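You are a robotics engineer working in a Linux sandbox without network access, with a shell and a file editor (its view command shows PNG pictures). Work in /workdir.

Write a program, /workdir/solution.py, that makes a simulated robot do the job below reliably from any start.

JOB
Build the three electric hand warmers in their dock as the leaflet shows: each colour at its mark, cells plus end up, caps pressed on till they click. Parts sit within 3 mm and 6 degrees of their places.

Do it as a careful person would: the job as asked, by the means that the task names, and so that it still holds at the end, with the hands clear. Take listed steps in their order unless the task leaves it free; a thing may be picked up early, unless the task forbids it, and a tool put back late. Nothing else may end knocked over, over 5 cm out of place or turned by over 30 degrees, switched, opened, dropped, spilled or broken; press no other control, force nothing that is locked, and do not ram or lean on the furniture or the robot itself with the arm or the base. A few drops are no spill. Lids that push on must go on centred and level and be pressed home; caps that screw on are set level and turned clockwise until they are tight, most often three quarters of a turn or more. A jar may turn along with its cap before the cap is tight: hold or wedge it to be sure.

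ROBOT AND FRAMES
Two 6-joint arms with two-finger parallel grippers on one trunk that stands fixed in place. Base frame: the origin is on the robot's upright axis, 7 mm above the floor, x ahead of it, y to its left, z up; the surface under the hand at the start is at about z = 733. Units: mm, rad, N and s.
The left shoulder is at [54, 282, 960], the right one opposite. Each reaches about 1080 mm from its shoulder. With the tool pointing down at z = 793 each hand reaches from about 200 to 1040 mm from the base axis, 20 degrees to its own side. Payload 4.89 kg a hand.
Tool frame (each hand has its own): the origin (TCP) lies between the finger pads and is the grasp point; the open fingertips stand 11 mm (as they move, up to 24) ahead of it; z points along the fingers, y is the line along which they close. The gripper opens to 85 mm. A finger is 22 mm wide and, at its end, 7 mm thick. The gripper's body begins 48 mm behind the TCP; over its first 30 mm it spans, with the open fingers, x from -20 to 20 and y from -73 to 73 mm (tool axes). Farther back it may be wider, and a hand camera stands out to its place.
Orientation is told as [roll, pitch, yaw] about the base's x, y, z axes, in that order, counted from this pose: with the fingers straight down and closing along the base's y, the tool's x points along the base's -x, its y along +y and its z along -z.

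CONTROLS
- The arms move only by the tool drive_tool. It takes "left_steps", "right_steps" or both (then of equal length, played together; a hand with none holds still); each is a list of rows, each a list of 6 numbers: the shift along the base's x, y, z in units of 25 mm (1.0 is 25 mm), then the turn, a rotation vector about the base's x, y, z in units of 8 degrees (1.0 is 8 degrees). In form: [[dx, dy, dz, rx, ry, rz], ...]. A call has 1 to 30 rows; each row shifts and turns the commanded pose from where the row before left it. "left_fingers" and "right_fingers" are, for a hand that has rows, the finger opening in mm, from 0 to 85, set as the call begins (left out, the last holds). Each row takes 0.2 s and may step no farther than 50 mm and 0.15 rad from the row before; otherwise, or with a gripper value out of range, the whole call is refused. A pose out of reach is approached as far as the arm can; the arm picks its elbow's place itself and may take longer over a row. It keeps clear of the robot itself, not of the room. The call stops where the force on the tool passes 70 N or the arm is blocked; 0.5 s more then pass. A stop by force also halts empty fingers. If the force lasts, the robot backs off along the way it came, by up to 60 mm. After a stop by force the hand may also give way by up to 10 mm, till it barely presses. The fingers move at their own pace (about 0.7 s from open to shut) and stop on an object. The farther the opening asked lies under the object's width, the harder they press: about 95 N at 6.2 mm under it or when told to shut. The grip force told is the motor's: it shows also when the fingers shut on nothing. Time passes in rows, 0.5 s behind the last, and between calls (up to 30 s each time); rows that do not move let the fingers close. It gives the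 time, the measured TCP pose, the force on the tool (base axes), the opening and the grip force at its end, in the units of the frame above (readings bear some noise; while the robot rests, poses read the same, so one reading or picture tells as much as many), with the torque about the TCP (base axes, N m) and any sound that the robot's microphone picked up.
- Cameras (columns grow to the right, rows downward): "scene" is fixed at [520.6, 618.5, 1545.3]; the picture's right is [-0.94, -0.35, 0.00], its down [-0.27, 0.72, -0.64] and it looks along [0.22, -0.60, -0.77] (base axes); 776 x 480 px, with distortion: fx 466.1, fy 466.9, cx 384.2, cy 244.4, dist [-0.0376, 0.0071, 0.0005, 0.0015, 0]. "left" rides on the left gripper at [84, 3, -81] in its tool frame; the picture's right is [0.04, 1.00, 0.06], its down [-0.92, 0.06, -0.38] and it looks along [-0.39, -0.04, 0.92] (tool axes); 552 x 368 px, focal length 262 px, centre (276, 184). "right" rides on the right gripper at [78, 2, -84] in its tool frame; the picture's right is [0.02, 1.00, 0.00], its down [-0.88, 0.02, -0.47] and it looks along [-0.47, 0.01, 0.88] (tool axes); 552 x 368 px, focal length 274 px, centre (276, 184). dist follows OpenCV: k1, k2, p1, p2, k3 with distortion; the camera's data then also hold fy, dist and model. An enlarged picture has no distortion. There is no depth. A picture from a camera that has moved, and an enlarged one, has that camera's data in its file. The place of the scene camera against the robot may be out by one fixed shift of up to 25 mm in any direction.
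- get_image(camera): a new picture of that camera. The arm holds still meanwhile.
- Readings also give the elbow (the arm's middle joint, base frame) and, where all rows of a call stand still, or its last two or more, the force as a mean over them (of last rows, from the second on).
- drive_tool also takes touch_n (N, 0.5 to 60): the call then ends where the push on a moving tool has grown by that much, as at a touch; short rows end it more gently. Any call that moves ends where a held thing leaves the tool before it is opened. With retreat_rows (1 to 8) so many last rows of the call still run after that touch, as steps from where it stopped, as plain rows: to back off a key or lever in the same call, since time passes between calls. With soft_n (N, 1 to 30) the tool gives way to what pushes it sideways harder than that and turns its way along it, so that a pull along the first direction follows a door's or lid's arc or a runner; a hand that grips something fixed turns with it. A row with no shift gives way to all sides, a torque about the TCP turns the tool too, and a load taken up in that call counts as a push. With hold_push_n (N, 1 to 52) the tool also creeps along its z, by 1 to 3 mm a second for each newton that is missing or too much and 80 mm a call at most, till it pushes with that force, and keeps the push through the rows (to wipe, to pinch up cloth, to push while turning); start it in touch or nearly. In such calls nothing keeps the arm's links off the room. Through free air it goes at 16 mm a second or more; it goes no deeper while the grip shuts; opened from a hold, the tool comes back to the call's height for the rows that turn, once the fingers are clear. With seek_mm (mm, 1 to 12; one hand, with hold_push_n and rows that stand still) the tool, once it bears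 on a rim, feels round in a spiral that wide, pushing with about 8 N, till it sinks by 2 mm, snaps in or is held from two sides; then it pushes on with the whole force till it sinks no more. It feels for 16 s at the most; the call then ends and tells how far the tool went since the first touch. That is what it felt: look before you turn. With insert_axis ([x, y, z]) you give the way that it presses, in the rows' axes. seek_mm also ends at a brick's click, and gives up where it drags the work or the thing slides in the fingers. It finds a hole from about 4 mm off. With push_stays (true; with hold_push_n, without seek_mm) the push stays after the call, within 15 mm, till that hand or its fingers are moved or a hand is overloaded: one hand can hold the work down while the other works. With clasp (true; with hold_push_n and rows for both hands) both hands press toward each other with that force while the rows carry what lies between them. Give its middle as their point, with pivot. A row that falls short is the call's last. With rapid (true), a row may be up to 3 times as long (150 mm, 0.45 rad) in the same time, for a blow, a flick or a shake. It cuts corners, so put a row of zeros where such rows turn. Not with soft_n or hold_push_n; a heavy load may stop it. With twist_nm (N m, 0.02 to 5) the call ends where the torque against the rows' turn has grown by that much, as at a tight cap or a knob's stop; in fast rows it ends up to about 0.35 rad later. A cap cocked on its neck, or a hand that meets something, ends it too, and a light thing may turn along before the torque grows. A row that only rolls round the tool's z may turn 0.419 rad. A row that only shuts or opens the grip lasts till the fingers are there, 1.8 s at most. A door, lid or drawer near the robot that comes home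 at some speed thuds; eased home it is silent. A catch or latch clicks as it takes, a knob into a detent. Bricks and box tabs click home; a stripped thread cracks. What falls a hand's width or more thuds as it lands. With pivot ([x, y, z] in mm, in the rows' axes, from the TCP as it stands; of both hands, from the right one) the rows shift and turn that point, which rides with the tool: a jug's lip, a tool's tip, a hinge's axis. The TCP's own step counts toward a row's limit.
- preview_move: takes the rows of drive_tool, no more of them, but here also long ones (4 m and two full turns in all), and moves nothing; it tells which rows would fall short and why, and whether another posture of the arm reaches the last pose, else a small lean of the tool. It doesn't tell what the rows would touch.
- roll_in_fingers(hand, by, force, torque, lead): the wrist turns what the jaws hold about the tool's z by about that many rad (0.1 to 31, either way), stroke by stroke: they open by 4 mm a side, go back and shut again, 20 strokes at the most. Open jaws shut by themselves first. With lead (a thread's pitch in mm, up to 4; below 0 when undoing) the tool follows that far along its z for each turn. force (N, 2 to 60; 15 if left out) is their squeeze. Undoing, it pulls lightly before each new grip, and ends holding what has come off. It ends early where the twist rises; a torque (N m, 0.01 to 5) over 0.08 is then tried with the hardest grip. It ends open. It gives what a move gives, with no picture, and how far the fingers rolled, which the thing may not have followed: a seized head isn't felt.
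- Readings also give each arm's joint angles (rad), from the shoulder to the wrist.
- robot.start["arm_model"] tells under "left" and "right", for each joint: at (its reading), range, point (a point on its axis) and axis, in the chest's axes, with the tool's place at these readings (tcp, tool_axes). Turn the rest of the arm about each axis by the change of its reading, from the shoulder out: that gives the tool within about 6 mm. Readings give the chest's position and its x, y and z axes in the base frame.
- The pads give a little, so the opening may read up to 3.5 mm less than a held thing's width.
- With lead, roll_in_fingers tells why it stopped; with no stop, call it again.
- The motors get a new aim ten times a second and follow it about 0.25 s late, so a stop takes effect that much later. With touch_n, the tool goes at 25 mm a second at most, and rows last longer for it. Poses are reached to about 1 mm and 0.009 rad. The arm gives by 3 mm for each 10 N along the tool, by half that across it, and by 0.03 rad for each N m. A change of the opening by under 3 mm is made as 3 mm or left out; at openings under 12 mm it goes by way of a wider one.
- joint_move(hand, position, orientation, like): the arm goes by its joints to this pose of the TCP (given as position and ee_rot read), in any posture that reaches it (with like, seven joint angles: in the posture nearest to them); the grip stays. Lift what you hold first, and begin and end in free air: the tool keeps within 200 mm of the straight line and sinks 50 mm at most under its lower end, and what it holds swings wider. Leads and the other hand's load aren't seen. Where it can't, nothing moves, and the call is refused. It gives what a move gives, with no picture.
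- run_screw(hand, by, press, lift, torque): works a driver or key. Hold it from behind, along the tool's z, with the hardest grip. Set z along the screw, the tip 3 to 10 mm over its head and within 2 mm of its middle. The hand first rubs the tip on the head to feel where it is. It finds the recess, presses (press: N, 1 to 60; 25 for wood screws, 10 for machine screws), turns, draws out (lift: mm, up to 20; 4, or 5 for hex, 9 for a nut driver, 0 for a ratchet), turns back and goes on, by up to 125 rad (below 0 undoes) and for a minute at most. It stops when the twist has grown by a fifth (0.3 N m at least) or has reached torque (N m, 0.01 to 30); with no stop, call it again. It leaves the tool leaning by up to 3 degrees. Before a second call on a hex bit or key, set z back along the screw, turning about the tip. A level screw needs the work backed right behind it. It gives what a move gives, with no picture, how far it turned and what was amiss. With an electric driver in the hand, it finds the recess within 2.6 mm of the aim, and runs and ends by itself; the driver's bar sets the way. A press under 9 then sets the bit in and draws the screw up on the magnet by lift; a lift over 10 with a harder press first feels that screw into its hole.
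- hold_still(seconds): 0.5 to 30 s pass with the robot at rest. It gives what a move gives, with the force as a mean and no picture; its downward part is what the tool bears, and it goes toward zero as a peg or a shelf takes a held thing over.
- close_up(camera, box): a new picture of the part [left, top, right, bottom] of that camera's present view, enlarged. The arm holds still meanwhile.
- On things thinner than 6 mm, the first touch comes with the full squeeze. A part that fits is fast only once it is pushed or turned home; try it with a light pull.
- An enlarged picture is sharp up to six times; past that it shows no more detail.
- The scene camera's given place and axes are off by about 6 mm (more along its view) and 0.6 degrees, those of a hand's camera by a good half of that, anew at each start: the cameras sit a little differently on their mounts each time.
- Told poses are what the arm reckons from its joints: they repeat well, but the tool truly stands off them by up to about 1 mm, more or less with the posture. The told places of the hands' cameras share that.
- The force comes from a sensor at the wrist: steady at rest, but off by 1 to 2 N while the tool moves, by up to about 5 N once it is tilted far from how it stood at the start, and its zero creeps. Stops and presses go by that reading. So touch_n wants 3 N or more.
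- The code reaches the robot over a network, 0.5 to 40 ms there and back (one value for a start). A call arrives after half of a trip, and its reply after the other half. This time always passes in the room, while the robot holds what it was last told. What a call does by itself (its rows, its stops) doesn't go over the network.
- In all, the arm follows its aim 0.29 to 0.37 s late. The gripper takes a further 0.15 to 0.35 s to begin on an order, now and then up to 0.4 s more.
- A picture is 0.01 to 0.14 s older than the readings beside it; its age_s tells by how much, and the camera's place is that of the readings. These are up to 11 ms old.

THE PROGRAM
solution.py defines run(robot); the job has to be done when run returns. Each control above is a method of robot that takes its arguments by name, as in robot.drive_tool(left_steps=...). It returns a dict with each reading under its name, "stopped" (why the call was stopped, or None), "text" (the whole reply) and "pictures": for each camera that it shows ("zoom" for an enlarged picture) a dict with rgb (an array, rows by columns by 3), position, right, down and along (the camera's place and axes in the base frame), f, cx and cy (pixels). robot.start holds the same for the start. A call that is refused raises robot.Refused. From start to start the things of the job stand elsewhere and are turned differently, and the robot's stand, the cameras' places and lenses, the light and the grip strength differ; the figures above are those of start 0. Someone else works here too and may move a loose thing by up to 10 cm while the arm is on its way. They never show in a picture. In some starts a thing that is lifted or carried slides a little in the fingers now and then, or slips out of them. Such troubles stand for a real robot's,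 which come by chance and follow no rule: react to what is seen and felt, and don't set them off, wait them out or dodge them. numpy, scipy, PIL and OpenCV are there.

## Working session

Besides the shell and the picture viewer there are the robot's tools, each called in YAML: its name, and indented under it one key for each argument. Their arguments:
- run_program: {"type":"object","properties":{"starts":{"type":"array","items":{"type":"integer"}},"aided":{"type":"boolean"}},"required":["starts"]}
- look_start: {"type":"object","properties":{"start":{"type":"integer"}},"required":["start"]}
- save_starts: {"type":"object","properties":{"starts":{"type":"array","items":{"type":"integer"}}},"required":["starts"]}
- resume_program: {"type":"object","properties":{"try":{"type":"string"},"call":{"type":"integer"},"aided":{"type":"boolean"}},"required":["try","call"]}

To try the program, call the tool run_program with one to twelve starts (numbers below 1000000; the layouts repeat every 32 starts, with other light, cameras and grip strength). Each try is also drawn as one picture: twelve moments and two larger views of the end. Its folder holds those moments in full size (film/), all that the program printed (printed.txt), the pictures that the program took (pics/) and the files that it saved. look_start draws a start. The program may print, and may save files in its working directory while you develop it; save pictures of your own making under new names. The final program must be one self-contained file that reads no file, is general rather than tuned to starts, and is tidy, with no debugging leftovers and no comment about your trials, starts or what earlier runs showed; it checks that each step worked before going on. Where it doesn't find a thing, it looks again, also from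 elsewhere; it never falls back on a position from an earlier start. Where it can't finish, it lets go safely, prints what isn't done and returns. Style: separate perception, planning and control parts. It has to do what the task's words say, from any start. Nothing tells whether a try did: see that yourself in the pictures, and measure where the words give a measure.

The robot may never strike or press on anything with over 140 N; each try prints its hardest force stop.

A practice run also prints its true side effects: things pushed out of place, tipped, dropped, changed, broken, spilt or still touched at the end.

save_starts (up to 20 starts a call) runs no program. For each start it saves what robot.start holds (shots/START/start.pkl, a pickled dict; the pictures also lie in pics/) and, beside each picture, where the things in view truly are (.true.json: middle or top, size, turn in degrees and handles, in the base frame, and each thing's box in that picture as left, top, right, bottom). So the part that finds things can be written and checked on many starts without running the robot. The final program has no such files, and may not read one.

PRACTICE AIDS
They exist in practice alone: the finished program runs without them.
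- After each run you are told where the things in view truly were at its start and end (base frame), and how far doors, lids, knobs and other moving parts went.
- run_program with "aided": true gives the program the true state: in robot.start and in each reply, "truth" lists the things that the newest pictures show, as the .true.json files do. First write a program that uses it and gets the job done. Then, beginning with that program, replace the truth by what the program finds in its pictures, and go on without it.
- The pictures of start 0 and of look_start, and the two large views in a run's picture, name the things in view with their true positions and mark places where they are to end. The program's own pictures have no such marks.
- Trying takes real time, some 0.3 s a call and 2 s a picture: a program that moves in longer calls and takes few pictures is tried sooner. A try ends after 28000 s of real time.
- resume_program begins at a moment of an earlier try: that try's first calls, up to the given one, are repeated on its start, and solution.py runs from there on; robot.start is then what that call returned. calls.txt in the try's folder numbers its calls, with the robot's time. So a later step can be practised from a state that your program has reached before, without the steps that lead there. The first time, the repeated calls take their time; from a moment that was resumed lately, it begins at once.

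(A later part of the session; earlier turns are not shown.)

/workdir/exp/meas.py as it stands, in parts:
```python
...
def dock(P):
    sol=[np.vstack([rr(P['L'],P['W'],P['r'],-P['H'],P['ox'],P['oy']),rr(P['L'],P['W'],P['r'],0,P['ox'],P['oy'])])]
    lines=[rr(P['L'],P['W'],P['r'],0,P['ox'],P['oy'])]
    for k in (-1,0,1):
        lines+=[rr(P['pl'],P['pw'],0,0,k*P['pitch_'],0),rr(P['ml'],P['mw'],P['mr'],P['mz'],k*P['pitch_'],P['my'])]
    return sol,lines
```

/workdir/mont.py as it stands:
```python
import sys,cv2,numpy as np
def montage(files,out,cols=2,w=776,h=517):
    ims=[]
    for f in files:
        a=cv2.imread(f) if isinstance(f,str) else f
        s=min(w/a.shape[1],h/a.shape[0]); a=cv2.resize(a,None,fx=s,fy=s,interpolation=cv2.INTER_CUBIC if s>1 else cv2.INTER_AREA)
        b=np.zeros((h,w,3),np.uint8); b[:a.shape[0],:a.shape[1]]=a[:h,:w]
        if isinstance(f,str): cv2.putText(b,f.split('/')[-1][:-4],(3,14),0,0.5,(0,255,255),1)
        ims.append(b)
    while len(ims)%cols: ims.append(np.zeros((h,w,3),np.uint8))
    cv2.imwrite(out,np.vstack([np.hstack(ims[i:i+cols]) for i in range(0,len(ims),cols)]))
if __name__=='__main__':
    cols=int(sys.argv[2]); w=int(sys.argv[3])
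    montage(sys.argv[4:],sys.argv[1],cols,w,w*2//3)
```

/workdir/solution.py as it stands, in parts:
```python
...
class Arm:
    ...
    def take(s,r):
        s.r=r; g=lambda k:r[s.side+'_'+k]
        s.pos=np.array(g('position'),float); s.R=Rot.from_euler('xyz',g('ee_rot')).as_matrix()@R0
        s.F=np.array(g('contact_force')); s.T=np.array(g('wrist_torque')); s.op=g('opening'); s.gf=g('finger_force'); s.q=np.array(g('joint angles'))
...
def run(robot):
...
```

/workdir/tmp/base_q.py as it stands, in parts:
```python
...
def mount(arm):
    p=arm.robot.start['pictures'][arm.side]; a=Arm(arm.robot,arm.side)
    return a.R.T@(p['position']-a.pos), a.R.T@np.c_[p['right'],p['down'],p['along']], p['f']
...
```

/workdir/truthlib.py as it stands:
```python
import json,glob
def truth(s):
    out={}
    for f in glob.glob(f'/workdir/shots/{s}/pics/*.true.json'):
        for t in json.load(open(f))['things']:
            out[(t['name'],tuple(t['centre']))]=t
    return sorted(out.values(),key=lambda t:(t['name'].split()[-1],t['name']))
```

View /workdir/tmp/v.png

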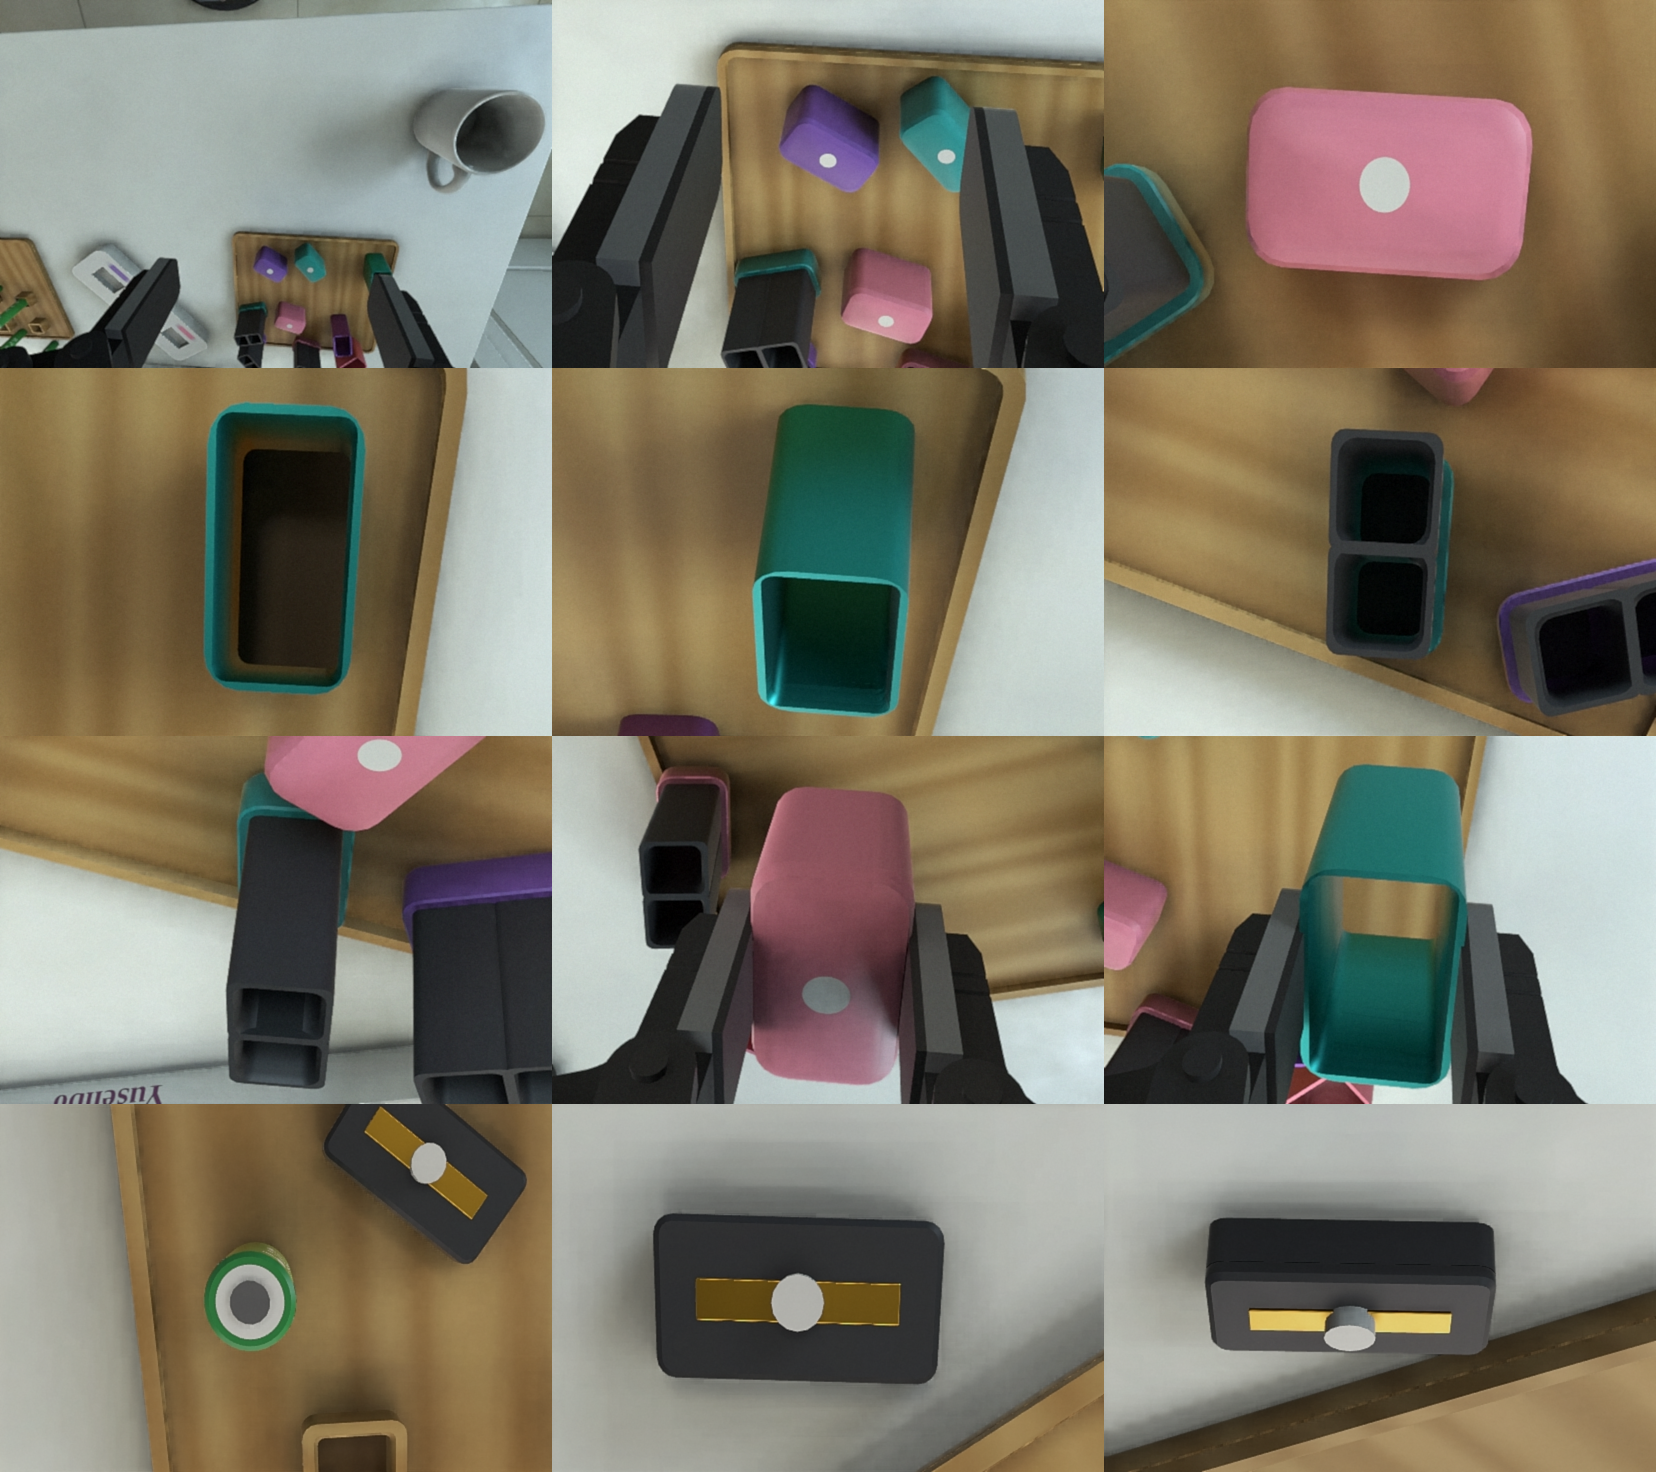

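```bash
mkdir -p /workdir/src && cd /workdir && cat > src/1_models.py <<'E'
"""Builds three electric hand warmers in their dock.

The file has five parts: models (the shapes of the parts and of the hand), perception
(finding those shapes in pictures), planning (grasps and paths), control (driving the
arms) and the job itself.  Lengths are in mm, poses are 4 x 4 matrices.
"""
import itertools
from dataclasses import dataclass, field

import cv2
import numpy as np
from scipy import ndimage
from scipy.spatial import ConvexHull
from scipy.spatial.transform import Rotation

# ======================================================================================
# Models
# ======================================================================================

SIDES = {"left": 1, "right": -1}
COLOURS = ("pink", "teal", "purple")
UP = np.array([0.0, 0.0, 1.0])
FINGERS_DOWN = np.diag([-1.0, 1.0, -1.0, 1.0])


def shift(x=0.0, y=0.0, z=0.0):
    pose = np.eye(4)
    pose[:3, 3] = x, y, z
    return pose


def turn(x=0.0, y=0.0, z=0.0):
    """The pose of a rotation vector given in degrees."""
    pose = np.eye(4)
    pose[:3, :3] = cv2.Rodrigues(np.radians([x, y, z]))[0]
    return pose


def inverse(pose):
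    out = np.eye(4)
    out[:3, :3] = pose[:3, :3].T
    out[:3, 3] = -pose[:3, 3] @ pose[:3, :3]
    return out


def apply(pose, points):
    return np.asarray(points) @ pose[:3, :3].T + pose[:3, 3]


def placed(pose, position):
    """The same orientation at another position."""
    out = pose.copy()
    out[:3, 3] = position
    return out


def nudge(vector):
    """The pose of a six-vector: a shift and a rotation vector in degrees."""
    return shift(*vector[:3]) @ turn(*vector[3:6])


def as_vector(pose):
    return np.r_[pose[:3, 3], Rotation.from_matrix(pose[:3, :3]).as_rotvec(degrees=True)]


def unit(vector):
    return vector / (np.linalg.norm(vector, axis=-1, keepdims=True) + 1e-12)


def angle_between(a, b):
    return np.degrees(np.arccos(np.clip(unit(a) @ unit(b), -1, 1)))


def heading(vector):
    return np.degrees(np.arctan2(vector[1], vector[0]))


def wrapped(degrees):
    return (degrees + 180) % 360 - 180


def ring(length, width, radius, z, x=0.0, y=0.0):
    """The outline of a level rectangle with rounded corners."""
    corners = []
    for k, (sx, sy) in enumerate([(1, 1), (-1, 1), (-1, -1), (1, -1)]):
        angles = np.pi / 2 * (k + np.linspace(0, 1, 7 if radius else 1))
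        corners.append(np.c_[x + sx * (length / 2 - radius) + radius * np.cos(angles),
                             y + sy * (width / 2 - radius) + radius * np.sin(angles),
                             np.full(len(angles), z)])
    return np.vstack(corners)


def circle(diameter, z):
    return ring(diameter, diameter, diameter / 2, z)


def solid(*rings):
    return np.vstack(rings)


def box_corners(low, high):
    return np.array(list(itertools.product(*zip(low, high))), float)


def spread(outline, gap):
    """Evenly spaced points along a closed outline, and its direction at each."""
    legs = np.roll(outline, -1, 0) - outline
    ends = np.cumsum(np.linalg.norm(legs, axis=1))
    count = max(int(ends[-1] / gap), 4)
    along = (np.arange(count) + 0.5) * ends[-1] / count
    leg = np.searchsorted(ends, along)
    direction = unit(legs[leg])
    return outline[leg] + legs[leg] - direction * (ends[leg] - along)[:, None], direction


class Shape:
    """What a thing looks like: convex solids, lines drawn on them, and coloured patches."""

    def __init__(self, solids, lines=(), patches=(), scale=1.0):
        self.solids = [points * scale for points in solids]
        self.lines = [points * scale for points in lines]
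        self.patches = [(paint, np.vstack([spread(outline * scale, 6)[0] for outline in outlines]))
                        for paint, outlines in patches]
        self.faces = [np.unique(ConvexHull(points).equations.round(5), axis=0) for points in self.solids]
        self.corners = np.vstack(self.solids)
        self.low, self.high = self.corners.min(0), self.corners.max(0)
        self.size = self.high - self.low
        self.middle = (self.low + self.high) / 2

    def hides(self, points, eye):
        """Which of the points the shape covers as seen from the eye, all in its own frame."""
        hidden = np.zeros(len(points), bool)
        for faces in self.faces:
            height = points @ faces[:, :3].T + faces[:, 3] + 0.15
            slope = (eye - points) @ faces[:, :3].T + 1e-9
            crossing = -height / slope
            hidden |= np.where(slope < 0, crossing, 0).max(1).clip(0) < np.where(slope > 0, crossing, 1).min(1)
        return hidden


# Nominal sizes; the whole set is larger or smaller by a scale that is measured on the dock.
DOCK_PITCH = 85.0
DOCK_HEIGHT = 24.0
POCKET_DEPTH = 10.0
MARK_OFFSET = -31.0
BAY_OFFSET = 11.0


def dock_shape(scale):
    """The dock, with its origin in the middle of its top."""
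    top = ring(280, 90, 16.5, 0)
    lines = [top]
    for x in (-DOCK_PITCH, 0, DOCK_PITCH):
        lines += [ring(52.5, 30.75, 0, 0, x), ring(43.4, 11.1, 4.3, 1, x, MARK_OFFSET)]
    return Shape([solid(top, ring(280, 90, 16.5, -DOCK_HEIGHT))], lines, scale=scale)


def part_shapes(scale):
    """The parts, upright, each with its origin in the middle of its underside."""
    def case(z, inset=0.0):
        return ring(51.3 - 2 * inset, 30 - 2 * inset, max(7.5 - inset, 1), z)

    def body(z, inset=0.0):
        return ring(45.6 - 2 * inset, 24.3 - 2 * inset, 3.7 - inset, z)

    def block(z, inset=0.0):
        return ring(45.2 - 2 * inset, 23.7 - 2 * inset, max(3.25 - inset, 1), z)

    bays = [ring(20.3, 20.3, 3.5, 63.7, x) for x in (-BAY_OFFSET, BAY_OFFSET)]
    mouth = ring(49.7, 28.4, 6, 0)
    return {
        "core": Shape([solid(case(0, 1.8), case(2), case(14.2)), solid(body(14.2), body(63.7))],
                      [body(63.7), body(14.3), *bays],
                      [("dark", [body(22), body(38), body(54), body(63.7, 2)]),
                       ("tint", [case(6), case(11), case(14.2, 1.4), case(0, 6)])], scale),
        "shell": Shape([solid(case(0), case(44))],
                       [case(44), ring(48.05, 26.65, 2.5, 44), mouth],
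                       [("tint", [case(8), case(22), case(36), case(44, 0.8)])], scale),
        "cap": Shape([solid(case(0), case(32), case(33.6, 1.5))],
                     [circle(9.1, 34.1), mouth],
                     [("tint", [case(6), case(17), case(28), case(33.6, 5)]),
                      ("pale", [circle(4, 34.1)])], scale),
        "cell": Shape([solid(circle(15.4, 0), circle(18.15, 1.4), circle(18.15, 62.3), circle(15.4, 63.7))],
                      [circle(13.75, 64.3), circle(8, 65.2)],
                      [("green", [circle(18.15, z) for z in (22, 34, 46, 58)] + [circle(16.3, 63.4), circle(9, 0)]),
                       ("pale", [circle(10.5, 64.3)])], scale),
        "bridge": Shape([solid(block(0), block(9.9), block(11, 1.1)), solid(circle(8.1, 11), circle(8.1, 14.5))],
                        [ring(31.9, 6.6, 0, 11.2), circle(8.1, 14.5)],
                        [("dark", [block(5), block(11, 2.5), block(11, 4.5)]),
                         ("pale", [circle(3.5, 14.5)])], scale),
    }


PAD_WIDTH = 22.0
PAD_LENGTH = 37.5
FULL_OPENING = 85.0


def fingertip(opening):
    """How far the fingertips stand ahead of the TCP; they swing forward as they close."""
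    return 11 + np.sqrt(57.5 ** 2 - (37 - (FULL_OPENING - opening) / 2) ** 2) - 44


def mirrored(boxes):
    return boxes + [((x0, -y1, z0), (x1, -y0, z1)) for (x0, y0, z0), (x1, y1, z1) in boxes]


def pad_boxes(opening):
    inner, tip = opening / 2, fingertip(opening)
    return mirrored([((-PAD_WIDTH / 2, inner, tip - PAD_LENGTH), (PAD_WIDTH / 2, inner + 7, tip))])


def gripper_boxes(opening):
    """The fingers and the palm as boxes (low corner, high corner) in the tool frame."""
    inner, tip = opening / 2, fingertip(opening)
    return pad_boxes(opening) + mirrored([
        ((-11, inner + 7, tip - 40), (11, inner + 14, tip - 5)),
        ((-11, inner + 7, tip - 40), (11, inner + 21, tip - 32)),
        ((-20, inner, tip - 62), (20, inner + 33, tip - 38)),
        ((-20, 0, -100), (20, min(75, inner + 58), -48)),
    ]) + [((-39, -44, -150), (39, 44, -64))]
E
cat > src/2_vision.py <<'E'


# ======================================================================================
# Perception: pictures, and fitting shapes to their edges
# ======================================================================================

PAINTS = ("pink", "teal", "purple", "green", "wood", "dark", "pale")
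HUES = {"pink": (325, 372), "teal": (145, 205), "purple": (245, 318), "green": (80, 145), "wood": (20, 50)}


def ramp(value, low, high):
    return np.clip((value - low) / (high - low), 0, 1)


def told_pose(picture):
    pose = shift(*picture["position"])
    left, _, right = np.linalg.svd(np.c_[picture["right"], picture["down"], picture["along"]])
    pose[:3, :3] = left @ right
    return pose


def look_up(image, pixels):
    """The image's values at an array of (column, row) places with two leading axes."""
    return cv2.remap(image, pixels.astype(np.float32), None, cv2.INTER_LINEAR, borderMode=cv2.BORDER_REPLICATE)


class Camera:
    """A camera: its lens, where it sits on the tool, and its colour cast."""

    def __init__(self, picture, tool):
        self.told_mount = inverse(tool) @ told_pose(picture)
        self.mount = self.told_mount.copy()
        self.focal = picture["f"]
        self.centre = np.array([picture["cx"], picture["cy"]])
        self.frame = np.array(picture["rgb"].shape[1::-1])
        self.gains = np.ones(3)
        pixels = picture["rgb"].reshape(-1, 3).astype(float)
        self.balance(pixels[(pixels.min(1) > 0.7 * pixels.max(1)) & (pixels.sum(1) >= np.median(pixels.sum(1)))])

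    def balance(self, greys):
        if len(greys):
            grey = np.median(greys, 0) + 1
            self.gains = grey.mean() / grey


class View:
    """One picture, with the pose of the tool that carried its camera."""

    def __init__(self, picture, camera, opening=None):
        self.rgb = np.ascontiguousarray(picture["rgb"], np.uint8)
        self.camera = camera
        self.focal = picture["f"]
        self.centre = np.array([picture["cx"], picture["cy"]]) - 0.5
        self.frame = np.array(self.rgb.shape[1::-1])
        self.tool = told_pose(picture) @ inverse(camera.told_mount)
        self.gripper = [] if opening is None else [(self.tool, *box) for box in gripper_boxes(opening)]
        self.tones = cv2.GaussianBlur(16 * np.sqrt(self.rgb.astype(np.float32) + 4), (0, 0), 0.7)
        self._paints = None

    @property
    def pose(self):
        return self.tool @ self.camera.mount

    @property
    def eye(self):
        return self.pose[:3, 3]

    def project(self, points):
        local = apply(inverse(self.pose), points)
        return self.centre + self.focal * local[..., :2] / np.maximum(local[..., 2:], 1.0)

    def rays(self, pixels):
        flat = (np.atleast_2d(pixels) - self.centre) / self.focal
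        return unit(np.c_[flat, np.ones(len(flat))] @ self.pose[:3, :3].T)

    def on_level(self, pixels, z):
        rays = self.rays(pixels)
        return self.eye + rays * (z - self.eye[2]) / np.minimum(rays[:, 2:], -0.05)

    def frames(self, points, margin=4):
        pixels = self.project(points)
        return ((pixels > margin) & (pixels < self.frame - 1 - margin)).all(-1)

    def shows(self, points, blockers=()):
        """Which points are in the picture and behind neither the gripper nor a box (pose, low, high)."""
        seen = self.frames(points)
        boxes = [*self.gripper, *blockers]
        if boxes and seen.any():
            poses, lows, highs = (np.array(column, float) for column in zip(*boxes))
            starts = (points[seen] - poses[:, None, :3, 3]) @ poses[:, :3, :3]
            spans = (self.eye - points[seen]) @ poses[:, :3, :3] + 1e-9
            first, second = (lows[:, None] - starts) / spans, (highs[:, None] - starts) / spans
            enters, leaves = np.minimum(first, second).max(2), np.maximum(first, second).min(2)
            seen[seen] = ~(np.maximum(enters, 0.004) < np.minimum(leaves, 1)).any(0)
        return seen

    def clear_of_gripper(self):
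        """An image that is 1 where the gripper does not cover the room."""
        mask = np.ones(self.rgb.shape[:2], np.uint8)
        for pose, low, high in self.gripper:
            corners = self.project(apply(pose, box_corners(np.subtract(low, 2), np.add(high, 2))))
            cv2.fillConvexPoly(mask, cv2.convexHull(corners.clip(-5000, 5000).astype(np.int32)), 0)
        return mask

    def paint(self, name):
        """An image of how well each pixel matches a paint, from 0 to 1."""
        if self._paints is None:
            rgb = cv2.GaussianBlur((self.rgb * self.camera.gains).astype(np.float32), (0, 0), 0.6)
            hue, saturation, value = cv2.split(cv2.cvtColor(rgb, cv2.COLOR_RGB2HSV))
            value = value / np.percentile(value[::4, ::4], 80)
            coloured = ramp(saturation, 0.16, 0.3) * ramp(saturation * value, 0.05, 0.1)
            maps = {paint: coloured * ramp((high - low) / 2 - np.abs(wrapped(hue - (low + high) / 2)), -5, 5)
                    for paint, (low, high) in HUES.items()}
            maps["dark"] = ramp(value, 0.65, 0.45) * (1 - coloured)
            maps["pale"] = ramp(value, 0.45, 0.65) * (1 - coloured)
            self._paints = {paint: (255 * image).astype(np.uint8) for paint, image in maps.items()}
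        return self._paints[name].astype(np.float32) / 255


@dataclass
class Edges:
    """Points on a shape's visible edges, each with the picture's edges found across it.

    The search line of a point has PLACES places.  `pull` tells by how many places the
    point moves along that line for each mm that it is shifted; `strength` is above zero at
    the places where the picture has an edge, and `offset` tells exactly where that lies.
    """
    PLACES = 33
    points: np.ndarray
    pull: np.ndarray
    strength: np.ndarray
    offset: np.ndarray

    @staticmethod
    def joined(many):
        return Edges(*(np.concatenate([getattr(one, name) for one in many])
                       for name in ("points", "pull", "strength", "offset")))

    def slopes(self, frame):
        """Places moved for each mm and degree of a nudge in the given frame."""
        pull = self.pull @ frame[:3, :3]
        return np.c_[pull, np.radians(np.cross(apply(inverse(frame), self.points), pull))]

    def attraction(self, blur):
        """For each place: how much edge lies near it, and where."""
        places = np.arange(self.PLACES)
        kernel = np.exp(-0.5 * ((places[:, None] - places) / blur) ** 2)
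        near = self.strength @ kernel
        return near, (self.strength * self.offset) @ kernel / (near + 1e-9)

    def support(self):
        """The share of the points that lie on an edge."""
        if not len(self.points):
            return 0.0
        return float((self.strength * ramp(np.abs(self.offset), 3.0, 1.5)).max(1).mean())


def find_edges(shape, pose, view, reach, blockers=()):
    """Searches the picture up to `reach` mm to each side of the shape's visible edges."""
    eye = apply(inverse(pose), view.eye)
    pixel = np.linalg.norm(eye - shape.middle) / view.focal
    outlines = [points[cv2.convexHull(view.project(apply(pose, points)).astype(np.float32), returnPoints=False)[:, 0]]
                for points in shape.solids]
    samples = [spread(outline, max(2.5 * pixel, 2.0)) for outline in outlines + shape.lines]
    points, tangents = (np.vstack(column) for column in zip(*samples))
    keep = ~shape.hides(points, eye)
    points, tangents = apply(pose, points[keep]), tangents[keep] @ pose[:3, :3].T
    keep = view.shows(points, blockers)
    points, tangents = points[keep], tangents[keep]
    if not len(points):
        return Edges(points, points, np.zeros((0, Edges.PLACES)), np.zeros((0, Edges.PLACES)))

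    pixels = view.project(points)
    motion = np.stack([view.project(points + 0.01 * axis) - pixels for axis in np.eye(3)], 1) * 100
    along = unit(np.einsum("nij,ni->nj", motion, tangents))
    across = np.c_[along[:, 1], -along[:, 0]]
    half = Edges.PLACES // 2
    step = max(reach / pixel / half, 0.5)
    line = pixels[:, None] + across[:, None] * step * np.arange(-half - 2, half + 3)[:, None]
    before, middle, after = (look_up(view.tones, line + side * 1.2 * along[:, None]) for side in (-1, 0, 1))
    tones = (before + middle + after) / 3
    contrast = np.linalg.norm(tones[:, 2:] - tones[:, :-2], axis=2) / np.sqrt(2 * step)
    slanted = np.linalg.norm(after - before, axis=2)[:, 2:-2] / 2.4
    left, here, right = contrast[:, :-2], contrast[:, 1:-1], contrast[:, 2:]
    strength = ((here > left) & (here >= right)) * ramp(here - slanted, 4, 14)
    offset = np.arange(-half, half + 1) + (0.5 * (left - right) / np.minimum(left - 2 * here + right, -1e-6)).clip(-1, 1)
    return Edges(points, np.einsum("nij,nj->ni", motion, across) / step, strength, offset)


def settle(edges, slopes, stiffness, rest, starts, blurs):
    """Lets each start slide onto the nearest edges against springs to `rest`; gives the best end."""
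    rows = np.arange(len(slopes))
    products = (slopes[:, :, None] * slopes[:, None, :]).reshape(len(slopes), -1)
    moves = starts

    def places():
        return np.clip(np.rint(moves @ slopes.T).astype(int) + Edges.PLACES // 2, 0, Edges.PLACES - 1)

    for blur in blurs:
        near, target = edges.attraction(blur)
        trust = near / (near + 0.3) / (4 * blur ** 2)
        for _ in range(3):
            at = places()
            weights = trust[rows, at]
            normal = (weights @ products).reshape(len(moves), len(rest), -1) + np.diag(stiffness)
            force = (weights * target[rows, at]) @ slopes + stiffness * rest
            moves = np.linalg.solve(normal, force[..., None])[..., 0]
    merit = np.log1p(near[rows, places()] / 0.3).sum(1) / 4 - 0.5 * (moves - rest) ** 2 @ stiffness
    return moves[merit.argmax()]


def fit_pose(shape, pose, views, freedom, blockers=(), frame=None, reaches=(8, 3, 1.5)):
    """Moves a shape onto the edges in the views; gives its pose and the edges' support.

    `freedom` tells how far the pose may be out, in mm and degrees along the axes of
    `frame`, which are those of the base at the shape's middle unless given.
    """
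    frame = shift(*apply(pose, shape.middle)) if frame is None else frame
    freedom = np.maximum(freedom, 1e-3)
    local = inverse(frame) @ pose
    moved = np.eye(4)
    scatter = np.random.default_rng(0).normal(size=(40, 6)) * freedom
    scatter[0] = 0
    for reach in reaches:
        edges = Edges.joined([find_edges(shape, frame @ moved @ local, view, reach, blockers) for view in views])
        if len(edges.points) < 12:
            return pose, 0.0
        starts, blurs = (scatter[:1], (1.5, 1.0)) if reach == reaches[-1] else (scatter * reach / reaches[0], (3, 1.5))
        moved = moved @ nudge(settle(edges, edges.slopes(frame @ moved), freedom ** -2.0, -as_vector(moved), starts, blurs))
    pose = frame @ moved @ local
    return pose, Edges.joined([find_edges(shape, pose, view, 4, blockers) for view in views]).support()
E
cat > build.py <<'E'
import glob,sys
src=''.join(open(f).read() for f in sorted(glob.glob('/workdir/src/[0-9]*.py')))
open('/workdir/sol.py','w').write(src)
if len(sys.argv)>1:
    extra=''.join(open(f).read() for f in sys.argv[1:] if f!='final')
    open('/workdir/solution.py','w').write(src+extra)
E
cat > dbg.py <<'E'
import subprocess,sys,pickle,time
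subprocess.run([sys.executable,'/workdir/build.py'])
sys.path.insert(0,'/workdir')
from sol import *
import sol
from mont import montage
np.set_printoptions(precision=2,suppress=True,linewidth=170)
def tool_of(e):
    T=np.eye(4); T[:3,:3]=e['R']; T[:3,3]=e['pos']; return T
def load(path):
    D=pickle.load(open(path,'rb')); S=D[0] if isinstance(D,tuple) else D
    cams={}
    for e in S:
        if e['side'] not in cams: cams[e['side']]=Camera(e['pic'],tool_of(e))
    V=[View(e['pic'],cams[e['side']],e['op']) for e in S]
    return V,cams,D
def draw(view,items,z=1,blockers=(),crop=None):
    im=cv2.resize(view.rgb[...,::-1],None,fx=z,fy=z,interpolation=cv2.INTER_CUBIC)
    for shape,pose in items:
        e=find_edges(shape,pose,view,4,blockers)
        if not len(e.points): continue
        ok=(e.strength*ramp(np.abs(e.offset),3,1.5)).max(1)
        for p,o in zip(view.project(e.points),ok):
            cv2.circle(im,tuple(np.round(((p+.5)*z-.5)*16).astype(int)),12,(0,255,255) if o>.5 else (0,0,255),-1,cv2.LINE_AA,4)
    if crop is not None:
        c=view.project(crop[0])*z; r=crop[1]*z*view.focal/np.linalg.norm(view.eye-crop[0])
        im=cv2.getRectSubPix(im,(int(3*r),int(2*r)),(float(c[0]),float(c[1])))
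    return im
E
cat > tmp/t1.py <<'E'
import sys; sys.path.insert(0,'/workdir')
from dbg import *
V,cams,S=load('runs/005_start0/S.pkl')
d=dock_shape(.953); P=shift(843.7,31.2,756)@turn(z=-141.25)
ims=[]
for i in (3,5,7,36,38,40):
    t=time.time(); Q,q=fit_pose(d,P,[V[i]],[5,5,5,.5,.5,2],reaches=(12,4,1.5)); print(i,as_vector(Q),q,time.time()-t); ims.append(draw(V[i],[(d,Q)]))
for i in (1,2,33,34,0,32):
    op=S[i]['op']; sh=Shape([box_corners(*b) for b in pad_boxes(op)]); v=V[i]; g=v.gripper; v.gripper=[]
    Q,q=fit_pose(sh,v.tool,[v],[3,3,3,.2,.2,.2]); print(i,op,as_vector(inverse(v.tool)@Q),q); im=draw(v,[(sh,Q)]); v.gripper=g
    m0=v.camera.mount; v.camera.mount=inverse(Q)@v.tool@m0; m=v.clear_of_gripper(); v.camera.mount=m0
    im[cv2.morphologyEx(m,cv2.MORPH_GRADIENT,np.ones((2,2)))>0]=(255,0,0); ims.append(im)
montage(ims,'tmp/v.png',3,552,368)
E
python3 tmp/t1.py
```

```text
3 [ 844.72   33.7   757.2     0.53    0.23 -141.24] 0.9825476529167475 0.031371355056762695
5 [ 845.57   30.42  756.99    0.5    -0.74 -141.27] 0.8771776966975198 0.02939891815185547
7 [ 845.14   32.34  757.74    0.63   -0.15 -141.31] 0.9050187075814575 0.03343844413757324
36 [ 841.47   26.56  756.15    0.04   -0.24 -141.24] 0.9760616190706936 0.03149604797363281
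38 [ 840.07   32.38  756.33   -0.03   -0.11 -141.21] 0.9804489472377182 0.02273869514465332
40 [ 843.85   25.74  755.54    0.17   -0.23 -141.23] 0.9497433469046593 0.029196500778198242
1 40.4 [-1.21  1.01 -1.58 -0.34 -0.02 -0.12] 0.7552487535066364
2 20.4 [-1.67  0.95  0.66 -0.04 -0.01  0.04] 0.753184959670837
33 40.0 [-1.14 -4.59 -1.12 -0.18  0.02  0.11] 0.7379892971290078
34 20.0 [-1.81 -4.63 -2.38 -0.18  0.01 -0.1 ] 0.8142866852792375
0 85.2 [-0.36  0.99 -1.89 -0.21 -0.01  0.17] 0.8154663829690825
32 85.2 [-0.61 -4.49 -1.17 -0.08 -0.    0.06] 0.7115677200706944
```

View /workdir/tmp/v.png

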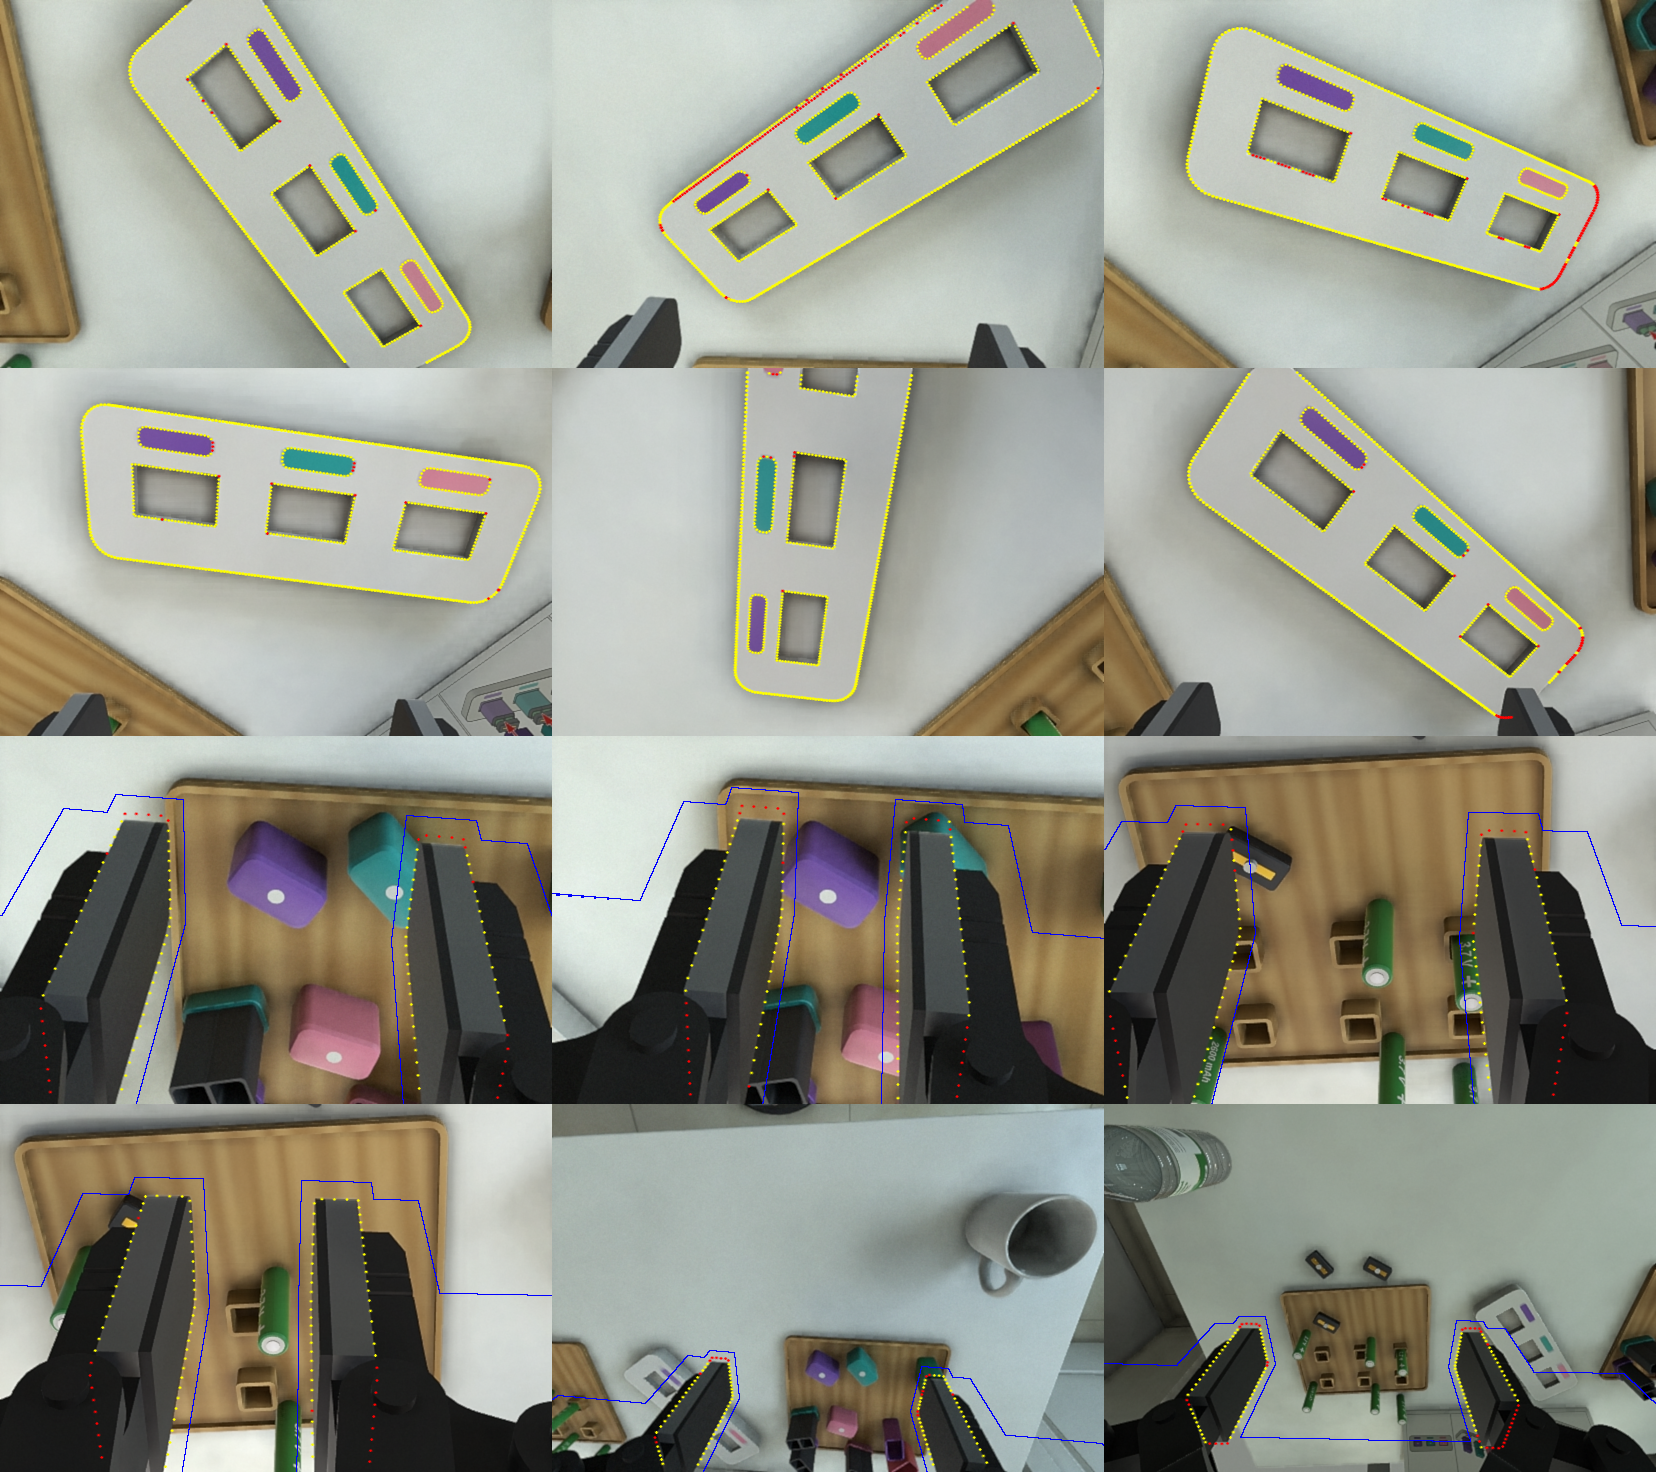

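```bash
cd /workdir && cat > src/3_dock.py <<'E'


# ======================================================================================
# Perception: the dock, which also serves to calibrate the hand cameras
# ======================================================================================

WORK_LEVEL = 740.0  # about where the table is; its height is then measured on the dock


def blobs(image, least):
    """The middles of the patches of at least so many pixels where the image is over a half."""
    _, _, stats, middles = cv2.connectedComponentsWithStats((image > 0.5).astype(np.uint8))
    return middles[1:][stats[1:, cv2.CC_STAT_AREA] >= least]


def dock_guesses(view):
    """Dock poses that fit three differently coloured marks in a row."""
    level = WORK_LEVEL + DOCK_HEIGHT
    marks = [view.on_level(blobs(view.paint(colour), 25), level) for colour in COLOURS]
    for triple in itertools.product(*marks):
        for k in range(3):
            first, middle, last = np.roll(triple, k, 0)
            if (abs(np.linalg.norm(last - first) / (2 * DOCK_PITCH) - 1) < 0.2
                    and np.linalg.norm((first + last) / 2 - middle) < 6):
                scale = np.linalg.norm(last - first) / (2 * DOCK_PITCH)
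                for flip in (0, 180):
                    pose = shift(*(first + middle + last) / 3) @ turn(z=heading(last - first) + flip)
                    yield pose @ shift(y=-MARK_OFFSET * scale), scale


def find_dock(views):
    """The dock's rough pose and scale, or None."""
    best, most = None, 0.0
    for view in views:
        for pose, scale in dock_guesses(view):
            shape = dock_shape(scale)
            pose, support = fit_pose(shape, pose, [view], [3, 3, 3, 0.3, 0.3, 1])
            evidence = support * view.shows(apply(pose, np.vstack(shape.lines))).mean()
            if support > 0.6 and evidence > most:
                best, most = (shift(*pose[:3, 3]) @ turn(z=heading(pose[:3, 0])), scale), evidence
    return best


def calibrate(views, pose, scale):
    """Fits the dock's pose, its scale and the cameras' mounts together; gives the first two."""
    cameras = list(dict.fromkeys(view.camera for view in views))
    freedom = np.r_[20, 20, 20, 1e-3, 1e-3, 3, 10, np.tile([2, 2, 2, 0.3, 0.3, 0.3], len(cameras))]
    shape = dock_shape(scale)
    sightings = []
    for view in views:
        seen, support = fit_pose(shape, pose, [view], [8, 8, 6, 0.4, 0.4, 1], reaches=(24, 8, 3, 1.5))
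        points = apply(inverse(seen), find_edges(shape, seen, view, 2).points)[::8]
        if support > 0.6 and len(points) > 10:
            sightings.append((view, points / scale, view.project(apply(seen, points))))

    def misfit(change):
        for camera, vector in zip(cameras, change[7:].reshape(-1, 6)):
            camera.mount = camera.told_mount @ nudge(vector)
        errors = [(view.project(apply(pose @ nudge(change), points * scale * (1 + change[6] / 100))) - pixels).ravel()
                  * np.linalg.norm(view.eye - pose[:3, 3]) / view.focal * 6 / np.sqrt(len(points))
                  for view, points, pixels in sightings]
        return np.concatenate([*errors, change / freedom])

    change = least_squares(misfit, np.zeros(len(freedom)), loss="soft_l1", x_scale=freedom).x
    misfit(change)
    return pose @ nudge(change), scale * (1 + change[6] / 100)


def read_marks(views, dock, scale):
    """For each colour, how far along the dock its mark lies."""
    places = np.array([-DOCK_PITCH, 0, DOCK_PITCH])
    votes = np.zeros((len(COLOURS), len(places)))
    for view, (k, x) in itertools.product(views, enumerate(places)):
        points = apply(dock, spread(ring(30, 4, 0, 1, x, MARK_OFFSET), 4)[0] * scale)
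        points = points[view.shows(points)]
        if len(points):
            votes[:, k] += [look_up(view.paint(colour), view.project(points)[None]).sum() for colour in COLOURS]
    return dict(zip(COLOURS, places[linear_sum_assignment(-votes)[1]] * scale))
E
sed -i 's/^from scipy.spatial import ConvexHull/from scipy.optimize import least_squares, linear_sum_assignment\nfrom scipy.spatial import ConvexHull/' src/1_models.py
cat > tmp/t2.py <<'E'
import sys; sys.path.insert(0,'/workdir')
from dbg import *
from truthlib import truth
V,cams,S=load('runs/005_start0/S.pkl')
dv=[v for v,e in zip(V,S) if e['tag']=='dock']
P,s=find_dock(dv); P,s=calibrate(dv,P,s); print(as_vector(P),s,[as_vector(c.mount@inverse(c.told_mount)) for c in cams.values()])
out={'005':(P,s,{k:c.mount for k,c in cams.items()})}
for st in (0,1,2,3,6,7,9,10):
    V,cams,D=load(f'runs/008_start{st}/S.pkl'); t=time.time()
    P0,s0=find_dock(V); t1=time.time(); P,s=calibrate(V,P0,s0)
    T=truth(st); tz=min(t_['foot_top_z'][0] for t_ in T)
    print(st,as_vector(P)[[0,1,2,5]],'%.3f %.3f'%(s0,s),'table %.1f'%(P[2,3]-24*s),tz,'core',np.array([51.3,30,63.7])*s,[t_['size'] for t_ in T if 'core' in t_['name']][0],'%.1f %.1f'%(t1-t,time.time()-t1))
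    print('    ',[as_vector(c.mount@inverse(c.told_mount)) for c in cams.values()],read_marks(V,P,s))
    out[st]=(P,s,{k:c.mount for k,c in cams.items()})
pickle.dump(out,open('tmp/cal.pkl','wb'))
E
python3 tmp/t2.py
```

```text
[ 843.8    30.76  755.2     0.     -0.   -141.36] 0.9534353541286953 [array([ 0.12, -1.24,  1.84,  0.4 ,  0.24,  0.14]), array([ 1.4 ,  4.96,  0.7 ,  0.12, -0.1 ,  0.12])]
0 [ 843.64   30.92  754.94 -141.31] 0.934 0.952 table 732.1 733.0 core [48.82 28.55 60.62] [49.0, 29.0, 61.0] 1.0 0.7
     [array([ 0.13, -0.99,  1.53,  0.38,  0.21,  0.03]), array([0.63, 5.24, 0.99, 0.11, 0.14, 0.11])] {'pink': np.float64(-80.88958003675492), 'teal': np.float64(0.0), 'purple': np.float64(80.88958003675492)}
1 [846.53   5.22 766.49 -70.42] 1.061 1.033 table 741.7 746.0 core [53.   31.   65.82] [53.0, 31.0, 66.0] 0.8 0.7
     [array([-2.89,  0.76,  6.01,  0.34,  0.25, -0.48]), array([-0.96, -0.42,  1.46,  0.17,  0.1 , -0.16])] {'pink': np.float64(-87.82436878705877), 'teal': np.float64(0.0), 'purple': np.float64(87.82436878705877)}
2 [ 857.15   51.55  758.39 -110.12] 1.040 1.034 table 733.6 734.0 core [53.06 31.03 65.89] [53.0, 31.0, 66.0] 0.9 0.9
     [array([-4.98,  0.56, -0.06, -0.04,  0.01, -0.11]), array([ 0.75,  1.59,  6.37, -0.13,  0.21,  0.19])] {'pink': np.float64(-87.91796711270844), 'teal': np.float64(0.0), 'purple': np.float64(87.91796711270844)}
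3 [877.59   9.32 766.65 -35.9 ] 1.050 1.034 table 741.8 743.0 core [53.05 31.03 65.88] [53.0, 31.0, 66.0] 1.0 0.6
     [array([-0.9 , -0.9 ,  1.83, -0.27,  0.18,  0.09]), array([-0.48,  2.79,  4.36, -0.24,  0.31,  0.01])] {'pink': np.float64(-87.90747920323292), 'teal': np.float64(0.0), 'purple': np.float64(87.90747920323292)}
6 [842.06 -74.   754.97 -42.88] 0.906 0.924 table 732.8 733.0 core [47.38 27.71 58.83] [48.0, 28.0, 59.0] 1.0 0.7
     [array([ 2.02, -0.96,  0.64, -0.18,  0.09, -0.11]), array([-0.51, -1.28, -3.18, -0.5 , -0.28,  0.37])] {'pink': np.float64(-78.50334427879388), 'teal': np.float64(0.0), 'purple': np.float64(78.50334427879388)}
7 [ 833.97  -82.97  766.62 -136.75] 0.931 0.924 table 744.5 749.0 core [47.38 27.71 58.83] [48.0, 28.0, 59.0] 0.9 0.7
     [array([-3.65, -2.86,  4.67,  0.31,  0.1 ,  0.52]), array([ 1.99,  5.3 , -1.4 ,  0.03, -0.01, -0.1 ])] {'pink': np.float64(-78.50608599241222), 'teal': np.float64(0.0), 'purple': np.float64(78.50608599241222)}
9 [ 796.19 -175.94  757.25 -155.52] 0.970 0.987 table 733.6 734.0 core [50.66 29.62 62.9 ] [51.0, 30.0, 63.0] 0.9 0.7
     [array([ 0.37,  2.21,  0.61,  0.26, -0.02,  0.23]), array([-0.33,  0.56, -1.11,  0.25,  0.06,  0.34])] {'pink': np.float64(-83.93571108240754), 'teal': np.float64(0.0), 'purple': np.float64(83.93571108240754)}
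10 [ 798.05 -253.04  755.25 -104.36] 0.987 1.021 table 730.7 732.0 core [52.4  30.64 65.07] [53.0, 31.0, 65.0] 1.0 0.7
     [array([-0.38, -1.62, -2.16,  0.08,  0.36, -0.31]), array([ 1.03, -1.61, -2.83, -0.16, -0.05, -0.11])] {'pink': np.float64(-86.82253479408418), 'teal': np.float64(0.0), 'purple': np.float64(86.82253479408418)}
```

```bash
cd /workdir && cat > tmp/t3.py <<'E'
import sys; sys.path.insert(0,'/workdir')
from dbg import *
V,cams,S=load('runs/005_start0/S.pkl')
C=pickle.load(open('tmp/cal.pkl','rb'))['005']
for k in cams: cams[k].mount=C[2][k]
ims=[]
for i in (1,2,33,34):
    op=S[i]['op']; v=V[i]; z=2
    im=cv2.resize((255*(v.rgb[...,::-1]/255.)**0.55).astype(np.uint8),None,fx=z,fy=z,interpolation=cv2.INTER_CUBIC)
    for lo,hi in pad_boxes(op):
        for p in v.project(apply(v.tool,box_corners(lo,hi))):
            cv2.circle(im,tuple(np.round(((p+.5)*z-.5)*16).astype(int)),40,(0,0,255),-1,cv2.LINE_AA,4)
    ims.append(im)
montage(ims,'tmp/v.png',2,1104,736)
E
python3 tmp/t3.py
```

```text
(no output)
```

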